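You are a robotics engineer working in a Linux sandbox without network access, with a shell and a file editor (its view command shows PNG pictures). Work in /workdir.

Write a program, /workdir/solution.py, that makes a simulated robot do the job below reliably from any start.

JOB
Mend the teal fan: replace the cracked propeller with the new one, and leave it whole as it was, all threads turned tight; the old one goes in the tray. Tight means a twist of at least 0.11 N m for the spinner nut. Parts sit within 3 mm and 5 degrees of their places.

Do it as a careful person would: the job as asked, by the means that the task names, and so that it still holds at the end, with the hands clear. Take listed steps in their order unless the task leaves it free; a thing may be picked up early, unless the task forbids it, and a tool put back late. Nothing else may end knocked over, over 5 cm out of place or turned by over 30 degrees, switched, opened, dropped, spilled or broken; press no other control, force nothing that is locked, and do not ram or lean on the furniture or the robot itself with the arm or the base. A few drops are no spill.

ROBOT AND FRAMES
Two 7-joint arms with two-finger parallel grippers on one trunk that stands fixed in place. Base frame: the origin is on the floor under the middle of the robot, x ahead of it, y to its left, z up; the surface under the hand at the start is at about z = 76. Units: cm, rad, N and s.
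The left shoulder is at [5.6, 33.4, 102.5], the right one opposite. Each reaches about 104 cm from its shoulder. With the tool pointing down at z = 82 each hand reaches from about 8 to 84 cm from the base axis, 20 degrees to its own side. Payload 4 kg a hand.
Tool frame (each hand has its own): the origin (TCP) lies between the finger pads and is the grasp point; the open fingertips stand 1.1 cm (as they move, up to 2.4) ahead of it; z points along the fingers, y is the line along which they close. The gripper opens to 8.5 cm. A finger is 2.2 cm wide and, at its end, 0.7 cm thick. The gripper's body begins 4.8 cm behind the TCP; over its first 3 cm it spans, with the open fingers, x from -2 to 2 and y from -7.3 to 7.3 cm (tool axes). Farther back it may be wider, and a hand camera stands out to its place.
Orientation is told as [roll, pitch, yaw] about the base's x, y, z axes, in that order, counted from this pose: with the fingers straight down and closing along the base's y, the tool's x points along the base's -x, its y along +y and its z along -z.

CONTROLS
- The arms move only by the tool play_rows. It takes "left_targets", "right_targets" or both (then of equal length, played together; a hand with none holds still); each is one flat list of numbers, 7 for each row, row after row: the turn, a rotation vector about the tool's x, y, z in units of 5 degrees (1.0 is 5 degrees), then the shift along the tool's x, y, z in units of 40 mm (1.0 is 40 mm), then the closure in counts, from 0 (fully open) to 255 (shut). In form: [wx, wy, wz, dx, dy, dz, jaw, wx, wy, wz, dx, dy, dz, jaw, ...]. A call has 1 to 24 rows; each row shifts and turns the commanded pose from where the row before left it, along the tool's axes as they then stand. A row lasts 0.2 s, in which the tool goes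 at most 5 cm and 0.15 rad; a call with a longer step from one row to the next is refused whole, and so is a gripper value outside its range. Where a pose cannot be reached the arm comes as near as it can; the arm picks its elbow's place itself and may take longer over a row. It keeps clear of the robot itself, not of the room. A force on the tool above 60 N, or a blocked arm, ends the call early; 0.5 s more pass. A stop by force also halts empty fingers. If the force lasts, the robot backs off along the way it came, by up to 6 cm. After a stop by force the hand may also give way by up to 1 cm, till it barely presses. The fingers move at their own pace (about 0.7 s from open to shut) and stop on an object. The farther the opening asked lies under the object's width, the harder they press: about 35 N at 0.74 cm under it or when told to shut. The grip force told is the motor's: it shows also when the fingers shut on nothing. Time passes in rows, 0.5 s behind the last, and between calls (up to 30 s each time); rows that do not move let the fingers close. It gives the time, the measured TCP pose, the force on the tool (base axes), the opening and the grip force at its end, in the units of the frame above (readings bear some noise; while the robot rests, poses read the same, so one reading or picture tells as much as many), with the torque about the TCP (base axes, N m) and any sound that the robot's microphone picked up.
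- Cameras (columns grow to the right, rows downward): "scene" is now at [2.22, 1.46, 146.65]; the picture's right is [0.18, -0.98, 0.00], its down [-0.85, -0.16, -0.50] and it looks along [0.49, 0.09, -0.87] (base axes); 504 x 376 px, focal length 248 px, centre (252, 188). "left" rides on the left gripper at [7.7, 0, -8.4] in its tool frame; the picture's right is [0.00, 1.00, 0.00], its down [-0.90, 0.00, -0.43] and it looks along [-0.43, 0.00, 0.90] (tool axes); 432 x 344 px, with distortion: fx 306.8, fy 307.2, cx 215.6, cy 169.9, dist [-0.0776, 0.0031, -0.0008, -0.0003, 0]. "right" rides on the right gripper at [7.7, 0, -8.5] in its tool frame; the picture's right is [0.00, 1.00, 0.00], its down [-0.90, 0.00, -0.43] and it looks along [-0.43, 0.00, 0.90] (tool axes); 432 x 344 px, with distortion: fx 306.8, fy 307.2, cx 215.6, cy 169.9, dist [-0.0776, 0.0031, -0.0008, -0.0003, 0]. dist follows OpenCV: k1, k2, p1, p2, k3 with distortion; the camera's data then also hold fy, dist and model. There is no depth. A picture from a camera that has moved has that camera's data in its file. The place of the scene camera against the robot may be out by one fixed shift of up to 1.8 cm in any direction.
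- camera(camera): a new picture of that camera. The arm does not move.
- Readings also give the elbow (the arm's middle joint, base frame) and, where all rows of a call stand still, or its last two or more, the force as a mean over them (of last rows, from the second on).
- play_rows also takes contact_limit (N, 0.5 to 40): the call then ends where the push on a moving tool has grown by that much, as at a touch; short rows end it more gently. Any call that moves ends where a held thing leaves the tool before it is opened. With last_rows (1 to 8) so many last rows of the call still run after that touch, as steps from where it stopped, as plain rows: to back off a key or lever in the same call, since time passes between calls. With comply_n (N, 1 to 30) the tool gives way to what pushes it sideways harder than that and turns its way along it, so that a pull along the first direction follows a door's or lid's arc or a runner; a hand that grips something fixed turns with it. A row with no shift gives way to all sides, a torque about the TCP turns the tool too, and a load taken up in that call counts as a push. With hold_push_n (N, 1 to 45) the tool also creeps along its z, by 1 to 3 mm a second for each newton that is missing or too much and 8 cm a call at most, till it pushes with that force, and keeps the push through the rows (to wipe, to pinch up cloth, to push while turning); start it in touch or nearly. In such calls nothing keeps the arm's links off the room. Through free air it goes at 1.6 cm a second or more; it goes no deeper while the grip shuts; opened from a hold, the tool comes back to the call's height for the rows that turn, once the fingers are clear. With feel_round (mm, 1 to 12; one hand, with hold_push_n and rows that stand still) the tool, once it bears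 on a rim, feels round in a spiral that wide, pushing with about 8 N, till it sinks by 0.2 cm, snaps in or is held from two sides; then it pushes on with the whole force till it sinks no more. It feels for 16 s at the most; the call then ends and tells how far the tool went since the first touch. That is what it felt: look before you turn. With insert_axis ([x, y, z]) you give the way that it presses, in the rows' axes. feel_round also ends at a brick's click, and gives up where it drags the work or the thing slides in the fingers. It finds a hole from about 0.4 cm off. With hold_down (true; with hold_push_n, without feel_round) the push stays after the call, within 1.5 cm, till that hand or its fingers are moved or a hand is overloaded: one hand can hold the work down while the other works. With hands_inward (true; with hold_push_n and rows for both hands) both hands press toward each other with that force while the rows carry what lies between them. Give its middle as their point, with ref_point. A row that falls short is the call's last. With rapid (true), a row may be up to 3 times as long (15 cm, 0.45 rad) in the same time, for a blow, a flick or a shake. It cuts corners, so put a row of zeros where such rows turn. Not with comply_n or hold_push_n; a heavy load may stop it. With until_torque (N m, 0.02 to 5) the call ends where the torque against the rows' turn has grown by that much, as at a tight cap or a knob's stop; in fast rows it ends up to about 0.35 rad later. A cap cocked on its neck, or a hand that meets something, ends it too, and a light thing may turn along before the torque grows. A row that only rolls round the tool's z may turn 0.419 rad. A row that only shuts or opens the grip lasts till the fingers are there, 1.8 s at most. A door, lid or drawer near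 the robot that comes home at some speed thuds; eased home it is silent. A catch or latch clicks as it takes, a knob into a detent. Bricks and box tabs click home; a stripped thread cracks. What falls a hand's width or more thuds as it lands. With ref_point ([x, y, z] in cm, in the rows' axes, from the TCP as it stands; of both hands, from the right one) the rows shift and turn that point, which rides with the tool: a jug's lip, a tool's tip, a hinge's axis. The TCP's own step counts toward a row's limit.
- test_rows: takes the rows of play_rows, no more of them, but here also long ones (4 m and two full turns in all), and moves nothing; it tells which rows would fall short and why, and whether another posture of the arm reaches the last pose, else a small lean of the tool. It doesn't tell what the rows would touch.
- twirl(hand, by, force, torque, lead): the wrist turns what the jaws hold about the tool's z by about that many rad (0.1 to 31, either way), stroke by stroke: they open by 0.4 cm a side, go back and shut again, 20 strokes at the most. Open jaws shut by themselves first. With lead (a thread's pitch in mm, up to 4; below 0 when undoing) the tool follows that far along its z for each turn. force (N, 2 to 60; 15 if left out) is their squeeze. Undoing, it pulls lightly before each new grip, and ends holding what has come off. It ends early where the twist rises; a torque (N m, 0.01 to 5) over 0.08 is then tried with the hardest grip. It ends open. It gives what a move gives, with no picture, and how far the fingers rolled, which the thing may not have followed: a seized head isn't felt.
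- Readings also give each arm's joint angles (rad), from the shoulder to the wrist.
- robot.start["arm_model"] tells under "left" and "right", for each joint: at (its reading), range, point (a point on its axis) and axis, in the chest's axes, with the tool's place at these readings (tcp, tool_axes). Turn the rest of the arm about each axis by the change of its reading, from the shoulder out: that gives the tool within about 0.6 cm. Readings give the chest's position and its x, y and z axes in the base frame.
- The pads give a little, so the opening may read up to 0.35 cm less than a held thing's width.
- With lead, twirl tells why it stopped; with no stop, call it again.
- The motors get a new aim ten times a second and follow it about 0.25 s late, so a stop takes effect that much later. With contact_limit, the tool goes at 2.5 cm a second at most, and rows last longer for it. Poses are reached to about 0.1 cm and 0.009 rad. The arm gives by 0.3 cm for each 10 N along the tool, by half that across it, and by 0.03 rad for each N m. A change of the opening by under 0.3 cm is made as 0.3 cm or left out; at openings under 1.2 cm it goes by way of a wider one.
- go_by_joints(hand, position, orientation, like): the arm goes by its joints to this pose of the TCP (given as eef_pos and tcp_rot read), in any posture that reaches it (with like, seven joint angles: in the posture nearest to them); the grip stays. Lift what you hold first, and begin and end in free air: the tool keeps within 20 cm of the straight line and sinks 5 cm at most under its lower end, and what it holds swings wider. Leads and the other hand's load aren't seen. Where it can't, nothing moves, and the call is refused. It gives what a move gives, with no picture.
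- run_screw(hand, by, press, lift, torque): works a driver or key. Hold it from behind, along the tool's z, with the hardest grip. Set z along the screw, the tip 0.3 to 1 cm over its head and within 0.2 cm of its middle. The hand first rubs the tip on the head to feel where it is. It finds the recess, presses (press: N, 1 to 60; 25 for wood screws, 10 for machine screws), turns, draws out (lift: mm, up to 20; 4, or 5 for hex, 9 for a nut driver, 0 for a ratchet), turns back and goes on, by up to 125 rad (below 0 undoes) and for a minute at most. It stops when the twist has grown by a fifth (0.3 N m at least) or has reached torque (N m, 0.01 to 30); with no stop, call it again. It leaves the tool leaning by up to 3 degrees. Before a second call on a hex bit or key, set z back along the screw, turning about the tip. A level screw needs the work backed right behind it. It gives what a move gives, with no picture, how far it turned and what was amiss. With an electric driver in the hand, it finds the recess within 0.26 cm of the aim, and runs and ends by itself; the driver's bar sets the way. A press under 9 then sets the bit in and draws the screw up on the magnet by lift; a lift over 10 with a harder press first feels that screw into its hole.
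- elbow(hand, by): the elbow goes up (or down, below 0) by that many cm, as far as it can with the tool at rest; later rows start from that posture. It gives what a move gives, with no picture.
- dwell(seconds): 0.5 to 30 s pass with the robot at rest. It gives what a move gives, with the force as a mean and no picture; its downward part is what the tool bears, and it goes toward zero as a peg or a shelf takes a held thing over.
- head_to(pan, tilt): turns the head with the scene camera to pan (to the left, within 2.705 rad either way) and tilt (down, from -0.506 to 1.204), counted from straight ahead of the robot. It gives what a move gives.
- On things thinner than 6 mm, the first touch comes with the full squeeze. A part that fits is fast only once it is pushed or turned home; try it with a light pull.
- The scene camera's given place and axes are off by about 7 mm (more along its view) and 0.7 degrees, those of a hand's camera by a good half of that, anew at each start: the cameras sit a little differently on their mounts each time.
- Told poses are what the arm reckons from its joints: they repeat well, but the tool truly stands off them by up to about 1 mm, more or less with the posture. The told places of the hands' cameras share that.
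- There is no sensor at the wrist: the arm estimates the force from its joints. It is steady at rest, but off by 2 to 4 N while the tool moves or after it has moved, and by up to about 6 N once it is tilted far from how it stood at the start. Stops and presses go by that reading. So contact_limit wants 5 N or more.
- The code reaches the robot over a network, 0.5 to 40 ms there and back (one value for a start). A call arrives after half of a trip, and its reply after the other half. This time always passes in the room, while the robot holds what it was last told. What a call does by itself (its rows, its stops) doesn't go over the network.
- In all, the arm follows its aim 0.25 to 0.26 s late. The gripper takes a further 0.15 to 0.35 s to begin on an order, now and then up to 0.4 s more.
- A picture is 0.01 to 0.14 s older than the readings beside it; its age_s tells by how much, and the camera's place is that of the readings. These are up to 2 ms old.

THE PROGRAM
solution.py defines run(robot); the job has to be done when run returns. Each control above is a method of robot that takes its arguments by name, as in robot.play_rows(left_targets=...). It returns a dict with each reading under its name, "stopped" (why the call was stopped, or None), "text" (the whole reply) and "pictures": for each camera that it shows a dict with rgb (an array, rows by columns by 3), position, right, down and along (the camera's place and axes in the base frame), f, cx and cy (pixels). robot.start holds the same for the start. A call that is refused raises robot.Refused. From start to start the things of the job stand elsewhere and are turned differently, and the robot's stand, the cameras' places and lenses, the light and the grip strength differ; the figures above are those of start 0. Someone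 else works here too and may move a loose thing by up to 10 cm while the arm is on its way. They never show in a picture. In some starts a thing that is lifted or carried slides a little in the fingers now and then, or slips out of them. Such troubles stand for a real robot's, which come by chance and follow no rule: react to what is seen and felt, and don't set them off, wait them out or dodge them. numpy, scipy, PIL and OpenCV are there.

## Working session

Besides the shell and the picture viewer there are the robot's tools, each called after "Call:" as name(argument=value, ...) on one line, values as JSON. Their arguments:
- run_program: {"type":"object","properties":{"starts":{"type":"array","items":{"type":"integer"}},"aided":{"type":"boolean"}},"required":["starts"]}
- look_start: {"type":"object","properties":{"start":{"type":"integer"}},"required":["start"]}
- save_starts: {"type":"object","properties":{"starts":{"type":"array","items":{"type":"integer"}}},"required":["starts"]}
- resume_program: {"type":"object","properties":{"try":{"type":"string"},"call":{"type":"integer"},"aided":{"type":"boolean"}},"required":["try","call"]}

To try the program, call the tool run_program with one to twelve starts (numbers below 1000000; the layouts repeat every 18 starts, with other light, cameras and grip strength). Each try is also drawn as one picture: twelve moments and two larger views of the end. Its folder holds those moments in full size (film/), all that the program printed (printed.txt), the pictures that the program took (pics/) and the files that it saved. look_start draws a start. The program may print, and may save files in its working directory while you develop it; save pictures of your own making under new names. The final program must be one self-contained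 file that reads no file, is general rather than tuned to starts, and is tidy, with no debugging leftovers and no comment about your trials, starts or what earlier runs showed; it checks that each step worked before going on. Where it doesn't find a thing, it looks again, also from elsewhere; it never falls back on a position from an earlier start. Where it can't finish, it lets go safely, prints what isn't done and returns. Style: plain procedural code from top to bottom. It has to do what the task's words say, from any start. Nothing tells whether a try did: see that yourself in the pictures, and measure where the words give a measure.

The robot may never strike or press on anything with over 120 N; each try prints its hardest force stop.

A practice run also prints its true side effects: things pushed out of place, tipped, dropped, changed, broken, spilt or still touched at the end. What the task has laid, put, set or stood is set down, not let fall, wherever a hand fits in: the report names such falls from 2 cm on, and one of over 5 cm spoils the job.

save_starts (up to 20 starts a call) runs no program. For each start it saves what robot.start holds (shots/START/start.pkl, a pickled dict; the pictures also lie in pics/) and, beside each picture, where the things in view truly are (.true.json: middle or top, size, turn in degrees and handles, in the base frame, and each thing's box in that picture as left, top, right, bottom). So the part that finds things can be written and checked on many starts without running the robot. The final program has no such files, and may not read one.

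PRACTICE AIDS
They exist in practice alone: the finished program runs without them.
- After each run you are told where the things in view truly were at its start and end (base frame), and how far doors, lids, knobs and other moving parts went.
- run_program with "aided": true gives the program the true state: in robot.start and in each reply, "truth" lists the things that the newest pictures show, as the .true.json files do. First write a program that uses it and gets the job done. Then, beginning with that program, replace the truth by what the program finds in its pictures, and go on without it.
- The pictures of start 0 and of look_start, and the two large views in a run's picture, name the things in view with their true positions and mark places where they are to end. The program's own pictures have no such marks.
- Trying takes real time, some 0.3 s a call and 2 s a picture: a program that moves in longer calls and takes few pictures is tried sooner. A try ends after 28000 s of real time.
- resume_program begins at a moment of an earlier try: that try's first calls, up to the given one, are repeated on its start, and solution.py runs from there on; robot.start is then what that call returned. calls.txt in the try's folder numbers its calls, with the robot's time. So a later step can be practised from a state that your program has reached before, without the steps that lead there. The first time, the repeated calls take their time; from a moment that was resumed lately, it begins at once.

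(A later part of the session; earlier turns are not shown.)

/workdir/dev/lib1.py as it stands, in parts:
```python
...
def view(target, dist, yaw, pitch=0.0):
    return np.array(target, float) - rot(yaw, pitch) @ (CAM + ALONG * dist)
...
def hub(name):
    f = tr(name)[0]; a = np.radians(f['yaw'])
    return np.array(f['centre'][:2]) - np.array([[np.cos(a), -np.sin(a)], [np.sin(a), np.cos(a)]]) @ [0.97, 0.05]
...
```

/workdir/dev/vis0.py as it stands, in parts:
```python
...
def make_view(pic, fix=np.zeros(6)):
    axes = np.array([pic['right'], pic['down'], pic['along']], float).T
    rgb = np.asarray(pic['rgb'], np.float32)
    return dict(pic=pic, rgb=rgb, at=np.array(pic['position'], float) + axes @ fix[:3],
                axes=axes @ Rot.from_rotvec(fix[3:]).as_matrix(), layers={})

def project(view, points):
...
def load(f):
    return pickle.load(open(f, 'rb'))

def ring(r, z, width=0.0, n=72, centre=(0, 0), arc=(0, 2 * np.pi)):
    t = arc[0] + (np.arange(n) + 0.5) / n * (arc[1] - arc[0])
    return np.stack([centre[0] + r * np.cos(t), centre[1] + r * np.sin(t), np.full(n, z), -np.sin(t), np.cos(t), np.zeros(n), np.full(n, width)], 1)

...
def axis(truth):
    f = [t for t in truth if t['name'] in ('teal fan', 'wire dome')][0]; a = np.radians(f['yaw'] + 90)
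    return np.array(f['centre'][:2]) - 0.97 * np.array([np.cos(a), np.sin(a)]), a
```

```bash
cd /workdir/dev && cat > g6.py <<'EOF'
from vis0 import *
import json
# colour statistics in the scene pictures at the true places
def hsv(v, pts):
    h = cv2.cvtColor(v['rgb'].astype(np.uint8), cv2.COLOR_RGB2HSV)
    uv = np.round(project(v, np.array(pts, float))[0]).astype(int)
    s = h[uv[:, 1].clip(0, h.shape[0] - 1), uv[:, 0].clip(0, h.shape[1] - 1)].astype(float)
    s[:, 0] = (s[:, 0] * 2 + 30) % 360 - 30
    return np.median(s, 0).astype(int).tolist()
for i in range(18):
    s = load(f'../shots/{i}/start.pkl'); v = make_view(s['pictures']['scene'])
    T = json.load(open(f'../shots/{i}/pics/000_scene.true.json'))['things']
    g = lambda n: [t for t in T if t['name'] == n and 'centre' in t]
    c, a = axis(T); p = np.array(g('new propeller')[0]['centre'][:2])
    out = [hsv(v, ring(1, 97, 0, 12, c)[:, :3]), hsv(v, ring(1.5, 78, 0, 12, p)[:, :3]), hsv(v, ring(13, 76, 0, 24, p)[:, :3])]
    if g('tray'): out.append(hsv(v, ring(6, 76.4, 0, 24, g('tray')[0]['centre'][:2])[:, :3]))
    print(i, round(v['pic']['f']), out)
for n in (1, 4, 7, 9, 13, 17):
    d = load(f'../runs/013_start{n}/cal2.pkl'); v = make_view(d['pic']); c, a = axis(d['truth'])
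    out = [hsv(v, ring(1, 97.4, 0, 12, c)[:, :3])]
    d = load(f'../runs/013_start{n}/sv0.pkl'); v = make_view(d['pic']); p = [t for t in d['truth'] if t['name'] == 'new propeller'][0]['centre'][:2]
    out += [hsv(v, ring(1.5, 78, 0, 12, p)[:, :3]), hsv(v, ring(12, 76, 0, 24, p)[:, :3])]
    d = load(f'../runs/013_start{n}/tray.pkl'); v = make_view(d['pic']); p = [t for t in d['truth'] if t['name'] == 'tray' and 'centre' in t][0]['centre'][:2]
    out += [hsv(v, ring(6, 76.4, 0, 24, p)[:, :3]), hsv(v, ring(17, 76, 0, 24, p)[:, :3])]
    print('hand', n, out)
EOF
python3 g6.py
```

```text
0 248 [[160, 87, 111], [216, 104, 135], [24, 181, 123], [10, 179, 130]]
1 226 [[170, 100, 99], [216, 136, 99], [24, 163, 122], [8, 169, 120]]
2 204 [[173, 87, 154], [215, 124, 193], [24, 165, 127], [8, 167, 127]]
3 250 [[170, 100, 180], [216, 119, 194], [26, 163, 135], [8, 164, 143]]
4 192 [[169, 108, 96], [216, 143, 72], [26, 169, 94], [8, 169, 102]]
5 195 [[158, 83, 133], [216, 127, 97], [24, 186, 109], [10, 183, 93]]
6 230 [[164, 91, 163], [216, 124, 175], [26, 165, 154], [10, 169, 169]]
7 229 [[172, 88, 167], [216, 112, 194], [24, 154, 151], [8, 165, 126]]
8 191 [[176, 99, 132], [217, 145, 116], [24, 165, 108], [6, 165, 104]]
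9 232 [[132, 69, 188], [214, 99, 226], [26, 167, 146], [10, 168, 134]]
10 244 [[171, 96, 94], [214, 148, 84], [26, 160, 119]]
11 224 [[168, 98, 150], [214, 112, 176], [26, 170, 142], [10, 168, 133]]
12 208 [[168, 89, 124], [216, 114, 140], [24, 167, 120], [8, 168, 112]]
13 208 [[177, 107, 138], [216, 137, 174], [28, 163, 97], [8, 159, 104]]
14 199 [[166, 99, 124], [220, 105, 102], [28, 160, 109], [10, 160, 122]]
15 248 [[170, 88, 135], [216, 131, 99], [24, 165, 139], [8, 166, 143]]
16 191 [[174, 99, 174], [214, 109, 237], [26, 158, 141], [8, 158, 132]]
17 191 [[174, 105, 90], [217, 131, 131], [26, 163, 108]]
hand 1 [[170, 74, 178], [218, 91, 204], [24, 162, 127], [8, 166, 135], [24, 183, 91]]
hand 4 [[168, 76, 161], [214, 106, 189], [26, 162, 113], [8, 146, 157], [26, 172, 91]]
hand 7 [[178, 77, 191], [216, 110, 197], [24, 152, 147], [8, 153, 160], [26, 176, 96]]
hand 9 [[160, 73, 174], [212, 76, 189], [26, 165, 119], [10, 158, 179], [26, 175, 125]]
hand 13 [[178, 78, 168], [217, 114, 168], [26, 155, 103], [8, 157, 134], [25, 172, 86]]
hand 17 [[175, 78, 153], [196, 34, 253], [24, 159, 139], [8, 149, 158], [26, 173, 98]]
```

```bash
cd /workdir && grep -h -i -E "reach|short|limit|blocked|force on the tool (above|rose|exceed)" runs/*/printed.txt | sed -E 's/^.*(w [0-9.]+ [0-9.]+)//' | cut -c1-420 | sort | uniq -c | sort -rn | head -14; ls runs/016_start0/pics | head -8; cat runs/016_start0/pics/*001*.json | head -c 1200; python3 - <<'EOF'
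import pickle
s=pickle.load(open('/workdir/shots/0/start.pkl','rb'))
print([j['range'] for j in s['arm_model']['right']['joints']] if 'joints' in s['arm_model']['right'] else s['arm_model']['right'])
print(s.keys()); print({k:v for k,v in s['pictures']['right'].items() if k!='rgb'})
EOF
```

```text
      6    TEXT ['right hand out of reach, approached as far as the arm can: row 3 (row 3: joint 6, 7 at its end (1 is at the shoulder); short by 0.3 cm and 0.017 rad)', "right joints allow a turn about the tool's z of: [6.283, 0.0]", 'stops so far: 1, the hardest at 76 N']
      3 RuntimeError: blocked
      3     if (r['stopped'] and 'contact_limit' not in k) or (err > 1.5 and not r['stopped'] and 'hold_push_n' not in k): raise RuntimeError('blocked')
      1 {'stopped': None, 'text': 'right hand would fall short: row 1 (row 1: joint 6, 7 at its end (1 is at the shoulder); short by 0.2 cm and 4.573 rad; another posture of the arm reaches the last pose)', 'right hand would fall short': 'row 1 (row 1: joint 6, 7 at its end (1 is at the shoulder); short by 0.2 cm and 4.573 rad; another posture of the arm reaches the last pose)', 'truth': [{'name': 'teal fan', 'centre': [39.8
      1 {'stopped': None, 'text': 'every row is in reach', 'every row is in reach': '', 'truth': [{'name': 'teal fan', 'centre': [39.8, 3.8, 84.8], 'size': [24.6, 25.6, 17.6], 'yaw': -83.0, 'tilt': 0, 'foot_top_z': [76.0, 93.6]}, {'name': 'new propeller', 'centre': [42.9, -23.9, 77.5], 'size': [16.9, 18.0, 3.0], 'yaw': 28.0, 'tilt': 0, 'foot_top_z': [76.0, 79.0]}, {'name': 'wire dome', 'centre': [39.8, 3.8, 94.5], 'size': [2
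      1 move right [ 33. -14.  80.] err [0.29 0.85 3.45] [ 0.109 -0.038  0.006] F [0.3, 0.8, 3.9] M [-0.01, 0.06, 0.12] w 1.83 stopped in row 8 (right hand): the force on the tool passed its limit at 76 N (the readings are from after the stop); the commanded pose is now the measured one
      1  right hand out of reach, approached as far as the arm can: row 8 (row 8: joint 4 at its end (1 is at the shoulder); short by 1.3 cm and 0.052 rad)
      1  right hand out of reach, approached as far as the arm can: row 8 (row 8: joint 4 at its end (1 is at the shoulder); short by 1.0 cm and 0.0 rad)
      1  right hand out of reach, approached as far as the arm can: row 7 (row 7: joint 4 at its end (1 is at the shoulder); short by 0.4 cm and 0.0 rad)
      1     r = move([*spots[k], 78.0], step=0.2, contact_limit=6)
456_scene.json
456_scene.png
463_right.json
463_right.png
465_right.json
465_right.png
468_right.json
468_right.png
{'at': [0.27402, 0.13299, -0.39671, 1.39975, 0.05166, 1.61879, 2.47453], 'range': [[-3.05433, 3.05433], [-2.19911, 2.19911], [-3.05433, 3.05433], [0.03491, 2.53073], [-3.05433, 3.05433], [-2.04204, 2.04204], [-3.05433, 3.05433]], 'point': [[6.0, -33.0, -12.84], [6.15, -33.52, 0.0], [9.0, -33.38, 20.85], [11.3, -32.12, 41.74], [27.29, -18.77, 42.77], [35.6, -12.23, 43.28], [35.59, -12.22, 26.53]], 'axis': [[0.0, 0.0, 1.0], [-0.2706, 0.9627, 0.0], [-0.1277, -0.0359, -0.9912], [-0.6182, 0.7843, 0.0513], [-0.786, -0.6164, -0.0481], [-0.6171, 0.7869, -0.0003], [-0.0003, 0.0002, 1.0]], 'slides': [False, False, False, False, False, False, False], 'tcp': [35.6, -12.22, 12.33], 'tool_axes': [[-1.0, 0.0021, -0.0003], [0.0021, 1.0, -0.0002], [0.0003, -0.0002, -1.0]]}
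dict_keys(['stopped', 'text', 't', 'left_eef_pos', 'left_tcp_rot', 'left_wrist_force', 'left_moment', 'left_width', 'left_finger_force', 'left_joint angles', 'left_elbow', 'right_eef_pos', 'right_tcp_rot', 'right_wrist_force', 'right_moment', 'right_width', 'right_finger_force', 'right_joint angles', 'right_elbow', 'chest position', 'chest axes', 'head pan, tilt', 'pictures', 'arm_model'])
{'position': array([ 27.92, -12.2 , 123.33]), 'right': array([ 0.002 ,  1.    , -0.0016]), 'down': array([ 0.9021, -0.0011,  0.4317]), 'along': array([ 0.4317, -0.0024, -0.9021]), 'f': 306.8, 'cx': 215.6, 'cy': 169.9, 'fy': 307.2, 'dist': array([-0.0776,  0.0031, -0.0008, -0.0003,  0.    ]), 'model': 'radial', 'age_s': 0.035}cat: 'runs/016_start0/pics/*001*.json': No such file or directory
```

Create /workdir/dev/part1.py:
```python
"""Mend the teal fan: take off clips, dome and nut, swap the propeller, and close it again.

Lengths are in cm and angles in rad, in the base frame.  A pose is [x, y, z, roll, pitch, yaw];
the pose of a part is that of the middle of its underside.
"""
import cv2
import numpy as np
from scipy.optimize import least_squares
from scipy.spatial.transform import Rotation

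TABLE = 76.0
OVER_FAN = TABLE + 26.5
THIRD = 2 * np.pi / 3
POST_CIRCLE = 12.7
SHOULDER = {'left': np.array([5.6, 33.4, 102.5]), 'right': np.array([5.6, -33.4, 102.5])}
MID_YAW = {'left': 2.4, 'right': -2.4}
FINGERS_DOWN = np.diag([-1.0, 1.0, -1.0])

# Hue in degrees, saturation and value from 0 to 255, each as (least, most).
COLOURS = {'teal': ((110, 195), (35, 255), (35, 255)), 'blue': ((198, 240), (40, 255), (25, 255)),
           'yellow': ((35, 65), (60, 175), (50, 255)), 'red': ((-20, 16), (100, 255), (35, 255)),
           'wood': ((16, 36), (105, 255), (22, 255)), 'pale': ((-60, 300), (0, 85), (85, 255)),
           'grey': ((-60, 300), (0, 105), (0, 235))}

job = {}


class Setback(Exception):
    """A step went wrong in a way that another attempt may put right."""


# ---------------------------------------------------------------- outlines of the things
# An outline is a list of points [x, y, z, tangent (3), wire width]; a width of 0 marks an edge.

def circle(radius, z, count, wire=0.0, x=0.0, half_arc=np.pi):
    t = ((np.arange(count) + 0.5) / count * 2 - 1) * half_arc
    flat = np.zeros(count)
    return np.stack([x + radius * np.cos(t), radius * np.sin(t), flat + z,
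                     -np.sin(t), np.cos(t), flat, flat + wire], 1)


def line(start, end, count, wire=0.0):
    start, way = np.array(start, float), np.subtract(end, start)
    t = (np.arange(count)[:, None] + 0.5) / count
    return np.c_[start + t * way, np.tile(way / np.linalg.norm(way), (count, 1)), np.full(count, wire)]


def all_round(times, *pieces):
    piece = np.vstack(pieces)
    turns = Rotation.from_euler('z', np.arange(times)[:, None] * 2 * np.pi / times).as_matrix()
    return np.vstack([np.c_[piece[:, :3] @ t.T, piece[:, 3:6] @ t.T, piece[:, 6]] for t in turns])


DOME_RING = circle(7.0, 3.82, 72, 0.3)
DOME_RINGS = np.vstack([DOME_RING, circle(11.44, 0.55, 72, 0.45)])
DOME = np.vstack([DOME_RINGS, circle(1.92, 5.65, 16),
                  all_round(48, line((4.0, 0, 3.7), (8.8, 0, 3.4), 3, 0.15))])
EYELET = np.vstack([circle(1.06, 0.55, 20), circle(0.45, 0.55, 10)])
EYELETS = all_round(3, circle(1.06, 0.6, 16, x=POST_CIRCLE, half_arc=2.4),
                    circle(0.45, 0.6, 8, x=POST_CIRCLE))
CLIPS_ON = all_round(3, circle(0.93, 2.28, 20, x=POST_CIRCLE))
CAGE_RIM = circle(11.45, 0.0, 96, 0.5)
CAGE = np.vstack([CAGE_RIM, circle(11.7, 0.0, 48), circle(11.2, 0.0, 48),
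                  all_round(48, line((7.8, 0, -3.42), (10.0, 0, -3.05), 2, 0.15))])
BRACKETS = all_round(3, line((11.9, 0.92, 0.1), (13.7, 0.92, 0.1), 6),
                     line((11.9, -0.92, 0.1), (13.7, -0.92, 0.1), 6),
                     line((13.75, -0.9, 0.1), (13.75, 0.9, 0.1), 6))
CLIP = np.vstack([circle(0.93, 1.76, 32), circle(0.76, 0.0, 10, half_arc=1.1)])
NUT = np.vstack([circle(1.53, 2.25, 36), circle(1.62, 0.0, 14, half_arc=1.1)])
HUB = np.vstack([circle(1.89, 2.98, 36), circle(0.4, 2.86, 16)])
BLADE = np.array([(1.5, -0.7), (5.3, -4.7), (7.2, -4.4), (9.0, -2.0), (9.4, 0.6), (8.6, 3.0), (6.2, 4.8),
                  (4.6, 4.2), (1.5, 0.7)])

# Per kind of part: outline, radius, height of the TCP over its underside, width in the fingers,
# opening before the grip, and the heights of its underside on the fan: where it meets the shaft or
# post, where it comes to rest, and where it is home.
KINDS = {
    'clip': dict(outline=CLIP, radius=1.0, grip=2.75, width=1.85, gape=4.2, meets=17.5, rests=16.48, home=16.3),
    'nut': dict(outline=NUT, radius=1.7, grip=3.0, width=3.34, gape=5.6, meets=17.6, rests=16.95, home=16.2),
    'hub': dict(outline=HUB, radius=9.5, grip=4.25, width=3.72, gape=6.0, meets=17.65, rests=13.22, home=13.22),
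    'dome': dict(outline=DOME, radius=13.8, grip=6.35, width=4.38, gape=7.2, meets=17.4, rests=15.78, home=15.78)}
FAN_Z = TABLE + KINDS['dome']['home']


# ---------------------------------------------------------------- pictures

def make_view(picture, mount):
    """A picture with its camera's place and axes, corrected by the error of the camera's mount."""
    axes = np.array([picture['right'], picture['down'], picture['along']], float).T
    return dict(picture=picture, rgb=np.asarray(picture['rgb'], np.float32), layers={},
                at=np.array(picture['position'], float) + axes @ mount[:3],
                axes=axes @ Rotation.from_rotvec(mount[3:]).as_matrix())


def project(view, points):
    """Pixel places and depths of points of the base frame."""
    picture = view['picture']
    seen = (points - view['at']) @ view['axes']
    depth = np.maximum(seen[..., 2], 0.1)
    x, y = seen[..., 0] / depth, seen[..., 1] / depth
    k1, k2, p1, p2, k3 = picture.get('dist', np.zeros(5))
    r2 = np.minimum(x * x + y * y, 2.0)
    bulge = 1 + r2 * (k1 + r2 * (k2 + r2 * k3))
    u = picture['cx'] + picture['f'] * (x * bulge + 2 * p1 * x * y + p2 * (r2 + 2 * x * x))
    v = picture['cy'] + picture.get('fy', picture['f']) * (y * bulge + 2 * p2 * x * y + p1 * (r2 + 2 * y * y))
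    return np.stack([u, v], -1), depth


def sample(image, pixels, outside=0):
    return cv2.remap(image, pixels.astype(np.float32), None, cv2.INTER_LINEAR, borderValue=(outside,) * 4)


def layers(view, blur):
    """The picture's whiteness and its colour gradients, on a log scale so that shade matters little."""
    if blur not in view['layers']:
        image = np.log(cv2.GaussianBlur(view['rgb'], (0, 0), blur) + 25)
        view['layers'][blur] = (image.min(2), cv2.Sobel(image, cv2.CV_32F, 1, 0) / 8,
                                cv2.Sobel(image, cv2.CV_32F, 0, 1) / 8)
    return view['layers'][blur]


def evidence(view, outline, poses, blur):
    """For each pose, how plainly the picture shows the outline there, from 0 to 1."""
    turns = Rotation.from_euler('xyz', poses[:, 3:] * [1, 1, 0]) * Rotation.from_euler('z', poses[:, 5:])
    turns = turns.as_matrix().transpose(0, 2, 1)
    points = outline[:, :3] @ turns + poses[:, None, :3]
    pixels, depth = project(view, points)
    along = project(view, points + 0.05 * outline[:, 3:6] @ turns)[0] - pixels
    across = along[..., ::-1] * [1, -1] / (np.linalg.norm(along, axis=-1, keepdims=True) + 1e-9)
    white, slope_u, slope_v = layers(view, blur)
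    total = np.zeros(len(poses))
    wire = outline[:, 6] > 0
    if wire.any():
        half = 0.5 * outline[wire, 6] * view['picture']['f'] / depth[:, wire] + blur + 0.7
        middle, side = pixels[:, wire], across[:, wire] * half[..., None]
        one, other = sample(white, middle + side, 9), sample(white, middle - side, 9)
        ridge = sample(white, middle + 0.2 * side) + sample(white, middle - 0.2 * side) - one - other
        total += np.tanh(np.maximum(ridge - 0.3 * np.abs(one - other), 0) / 0.8).sum(1)
    if not wire.all():
        middle, side = pixels[:, ~wire], across[:, ~wire]
        step = sample(slope_u, middle) * side[..., :1] + sample(slope_v, middle) * side[..., 1:]
        step = np.linalg.norm(step, axis=-1) * (blur + 0.7)
        total += (step / (step + 0.1)).sum(1)
    return total / len(outline)


def support(views, outline, poses, blur=0.7):
    poses = np.atleast_2d(poses)
    return np.concatenate([np.mean([evidence(view, outline, poses[i:i + 2000], blur) for view in views], 0)
                           for i in range(0, len(poses), 2000)])


def fit(views, outline, pose, spread, blurs=(1.5, 1.0, 0.7)):
    """The pose near the given one at which the outline fits best, and its support there."""
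    draws = np.random.default_rng(0)
    pose, scatter = np.array(pose, float), np.diag(np.square(spread, dtype=float))
    for blur in np.repeat(blurs, 4):
        poses = draws.multivariate_normal(pose, scatter, 320, check_valid='ignore', method='eigh')
        best = poses[np.argsort(-support(views, outline, poses, blur))[:24]]
        pose, scatter = best.mean(0), 1.6 * np.cov(best.T)
    return pose, support(views, outline, pose)[0]


def scan(views, outline, pose, reach, step, blur):
    """The pose, shifted over a level grid, at which the outline fits best."""
    shifts = np.arange(-reach, reach + step / 2, step)
    poses = np.tile(np.array(pose, float), (len(shifts) ** 2, 1))
    poses[:, :2] += np.stack(np.meshgrid(shifts, shifts), -1).reshape(-1, 2)
    return poses[support(views, outline, poses, blur).argmax()]


def best_turn(views, outline, pose, turns):
    poses = np.tile(pose, (len(turns), 1))
    poses[:, 5] += turns
    return poses[support(views, outline, poses, 1.0).argmax()]


def fit_guard(views, wires, lugs, pose, spread):
    """Fit a wire guard: its 48 spokes give the fine yaw and its three lugs the coarse one."""
    pose = best_turn(views, wires, pose, np.linspace(-1, 1, 25) * np.pi / 48)
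    pose = best_turn(views, lugs, pose, np.arange(-8, 8) * np.pi / 24)
    return fit(views, wires, pose, [*spread, 0.005], (1.0, 0.7))


def colour_map(view, colour, centre, z, reach, step):
    """Where a level plane shows the colour, as a grid in x and y, with the places of its cells."""
    shifts = np.arange(-reach, reach + step / 2, step)
    x, y = np.meshgrid(centre[0] + shifts, centre[1] + shifts, indexing='ij')
    places = np.stack([x, y, np.full_like(x, z)], -1)
    hsv = cv2.cvtColor(cv2.GaussianBlur(view['rgb'], (0, 0), 0.8) / 255, cv2.COLOR_RGB2HSV) * [1, 255, 255]
    hsv[..., 0] = (hsv[..., 0] + 60) % 360 - 60
    least, most = np.array(COLOURS[colour]).T
    shows = np.all((hsv >= least) & (hsv <= most), -1).astype(np.float32)
    return sample(shows, project(view, places)[0]), places


def match(view, colour, corners, centre, z, reach, step, turns=(0.0,)):
    """The pose at which polygons of a colour stand out most from their border, and how well (up to 1)."""
    size = np.linalg.norm(corners, axis=-1).max()
    border = int(np.ceil(min(1.5, 0.7 * size) / step))
    half = int(np.ceil(size / step)) + border + 1
    shows, places = colour_map(view, colour, centre, z, reach + half * step, step)
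    best = (-1.0, None)
    for turn in turns:
        inside = np.zeros((2 * half + 1,) * 2, np.uint8)
        for polygon in corners @ level_turn(turn).T:
            cv2.fillPoly(inside, [np.round((polygon[:, ::-1] / step + half) * 16).astype(np.int32)], 1, shift=4)
        round_it = cv2.dilate(inside, cv2.getStructuringElement(cv2.MORPH_ELLIPSE, (2 * border + 1,) * 2)) - inside
        scores = cv2.matchTemplate(shows, np.float32(inside / inside.sum() - round_it / round_it.sum()), cv2.TM_CCORR)
        i, j = np.unravel_index(scores.argmax(), scores.shape)
        if scores[i, j] > best[0]:
            best = (scores[i, j], np.array([*places[i + half, j + half], 0, 0, turn]))
    return best[1], best[0]


def level_turn(angle):
    return np.array([[np.cos(angle), -np.sin(angle)], [np.sin(angle), np.cos(angle)]])


def heading(angle):
    return np.array([np.cos(angle), np.sin(angle)])


def disc(radius):
    return circle(radius, 0, 20)[None, :, :2]


def nearest(angle, wanted, period=2 * np.pi):
    """The angle, shifted by whole periods to lie as near as it can to the wanted one."""
    return angle + period * np.round((wanted - angle) / period)


def apart(one, other):
    return np.linalg.norm(np.subtract(one[:2], other[:2]))


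def facing(view, pose):
    """The pose of a round part, turned so that its outline's foot is on the camera's side."""
    towards = view['at'][:2] - pose[:2]
    return np.array([*pose[:5], np.arctan2(towards[1], towards[0])])


def blade_angle(view, colour, hub):
    """The yaw of a propeller's blades round its hub, and how well they match."""
    blades = np.array([BLADE @ level_turn(k * THIRD).T for k in range(3)])
    pose, score = match(view, colour, blades, hub, hub[2] + 1.2, 0.2, 0.2, np.arange(120) * THIRD / 120)
    return pose[5], score
```

```text
New file created successfully at /workdir/dev/part1.py
```

```bash
cd /workdir/dev && cat > t1.py <<'EOF'
from part1 import *
import pickle, json, time, glob
def load(f): return pickle.load(open(f, 'rb'))
def axis(truth, names=('teal fan', 'wire dome')):
    f = [t for t in truth if t['name'] in names][0]; a = np.radians(f['yaw'] + 90)
    return np.array(f['centre'][:2]) - 0.97 * heading(a), a
def hubof(truth, name):
    f = [t for t in truth if t['name'] == name][0]; a = np.radians(f['yaw'])
    return np.array(f['centre'][:2]) - level_turn(a) @ [0.97, 0.05], a
BL = np.array([BLADE @ level_turn(k * THIRD).T for k in range(3)])
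SQ = 11.2 * np.array([[(1, 1), (-1, 1), (-1, -1), (1, -1)]], float)
if __name__ == '__main__':
    for i in range(18):
        s = load(f'../shots/{i}/start.pkl'); v = make_view(s['pictures']['scene'], np.zeros(6))
        T = json.load(open(f'../shots/{i}/pics/000_scene.true.json'))['things']
        c, a = axis(T); t0 = time.time()
        k, ks = match(v, 'teal', disc(2.7), (45, 0), FAN_Z + 4.6, 50, 0.4)
        p, ps = fit([v], DOME_RINGS, [*k[:2], FAN_Z, 0, 0, 0], [.4, .4, .8, 0, 0, 0])
        h, hs = match(v, 'blue', BL, (45, -20), TABLE + 1.2, 60, 0.5, np.arange(12) * THIRD / 12)
        q, qs = match(v, 'red', SQ, (45, 20), TABLE + 3.0, 50, 0.5, np.arange(-6, 6) * np.pi / 24)
        hh, ha = hubof(T, 'new propeller'); tt = [t for t in T if t['name'] == 'tray' and 'centre' in t]
        print(i, 'knob', (k[:2] - c).round(1), round(float(ks), 2), 'rings', (p[:3] - [*c, FAN_Z]).round(1), round(ps, 2), 'prop', (h[:2] - hh).round(1), round(np.degrees(h[5] - ha) % 120), round(float(hs), 2),
              'tray', (q[:2] - tt[0]['centre'][:2]).round(1) if tt else q[:2], round(float(qs), 2), round(time.time() - t0, 1))
EOF
python3 t1.py
```

```text
0 knob [1.4 1.5] 0.87 rings [0.6 1.4 1.8] 0.68 prop [1.9 1.4] 2 0.71 tray [1.7 2.6] 0.49 0.8
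1 knob [ 1.7 -0.1] 0.87 rings [1.2 0.  1.1] 0.52 prop [ 1.9 -0.6] 4 0.71 tray [1.8 0.2] 0.66 0.3
2 knob [-1.7  0.9] 0.85 rings [-1.3  1.   0.2] 0.62 prop [-1.8  1.7] 1 0.72 tray [-1.2  1.5] 0.69 0.3
3 knob [ 0.9 -0.1] 0.85 rings [ 1.  -0.2  0.3] 0.58 prop [ 1.3 -0.8] 116 0.7 tray [ 0.8 -0.6] 0.8 0.3
4 knob [ 1.1 -0.4] 0.85 rings [ 1.5 -0.6  0.1] 0.4 prop [ 2.1 -1. ] 3 0.76 tray [ 1.4 -0.9] 0.76 0.3
5 knob [0.6 0.4] 0.86 rings [0.3 0.4 0.8] 0.51 prop [0.7 0.3] 0 0.74 tray [1.9 0.8] 0.63 0.3
6 knob [1.3 0.2] 0.88 rings [0.5 0.3 1.7] 0.47 prop [ 1.7 -1.1] 1 0.69 tray [1.2 0.5] 0.71 0.3
7 knob [-1.  -0.3] 0.88 rings [-1.5 -0.1  1.4] 0.58 prop [-0.6 -1.1] 119 0.65 tray [-1.   0.2] 0.65 0.3
8 knob [-0.6 -1. ] 0.89 rings [ 0.  -1.1 -0.5] 0.62 prop [ 0.  -0.6] 2 0.74 tray [ 0.  -1.4] 0.77 0.3
9 knob [-1.   2.7] 0.84 rings [-1.6  2.7  1.4] 0.55 prop [-0.6  2.2] 117 0.73 tray [-1.1  2.9] 0.6 0.3
10 knob [ 2.1 -2. ] 0.81 rings [ 1.2 -1.6  1.7] 0.63 prop [ 2.1 -2.6] 2 0.69 tray [35.5 16.5] 0.58 0.3
11 knob [1.3 0.7] 0.86 rings [1.5 0.8 0.3] 0.51 prop [1.5 1.3] 0 0.75 tray [2.1 1. ] 0.68 0.3
12 knob [-0.2 -0.2] 0.87 rings [ 0.  -0.5  0.5] 0.5 prop [ 0.7 -0.6] 6 0.7 tray [ 0.6 -0.8] 0.75 0.3
13 knob [ 4.4 13.8] 0.78 rings [ 5.9 15.9 -4.1] 0.08 prop [-0.3  0.8] 119 0.68 tray [-0.3  2.5] 0.58 0.3
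14 knob [2.7 0.3] 0.79 rings [1.6 0.4 2.2] 0.46 prop [ 3.4 -0.3] 2 0.7 tray [3.  1.4] 0.53 0.3
15 knob [ 2.8 -1.2] 0.72 rings [ 1.1 -1.3  2.4] 0.47 prop [ 2.6 -2.1] 116 0.69 tray [ 3.1 -0.6] 0.52 0.3
16 knob [0.2 0.4] 0.84 rings [ 1.1  0.4 -0.5] 0.48 prop [0.7 1.3] 117 0.74 tray [1.7 0.5] 0.81 0.4
17 knob [ 1.4 -1.1] 0.84 rings [ 1.6 -1.2  0.2] 0.41 prop [ 1.9 -1.1] 2 0.74 tray [40. 30.] 0.63 0.3
```

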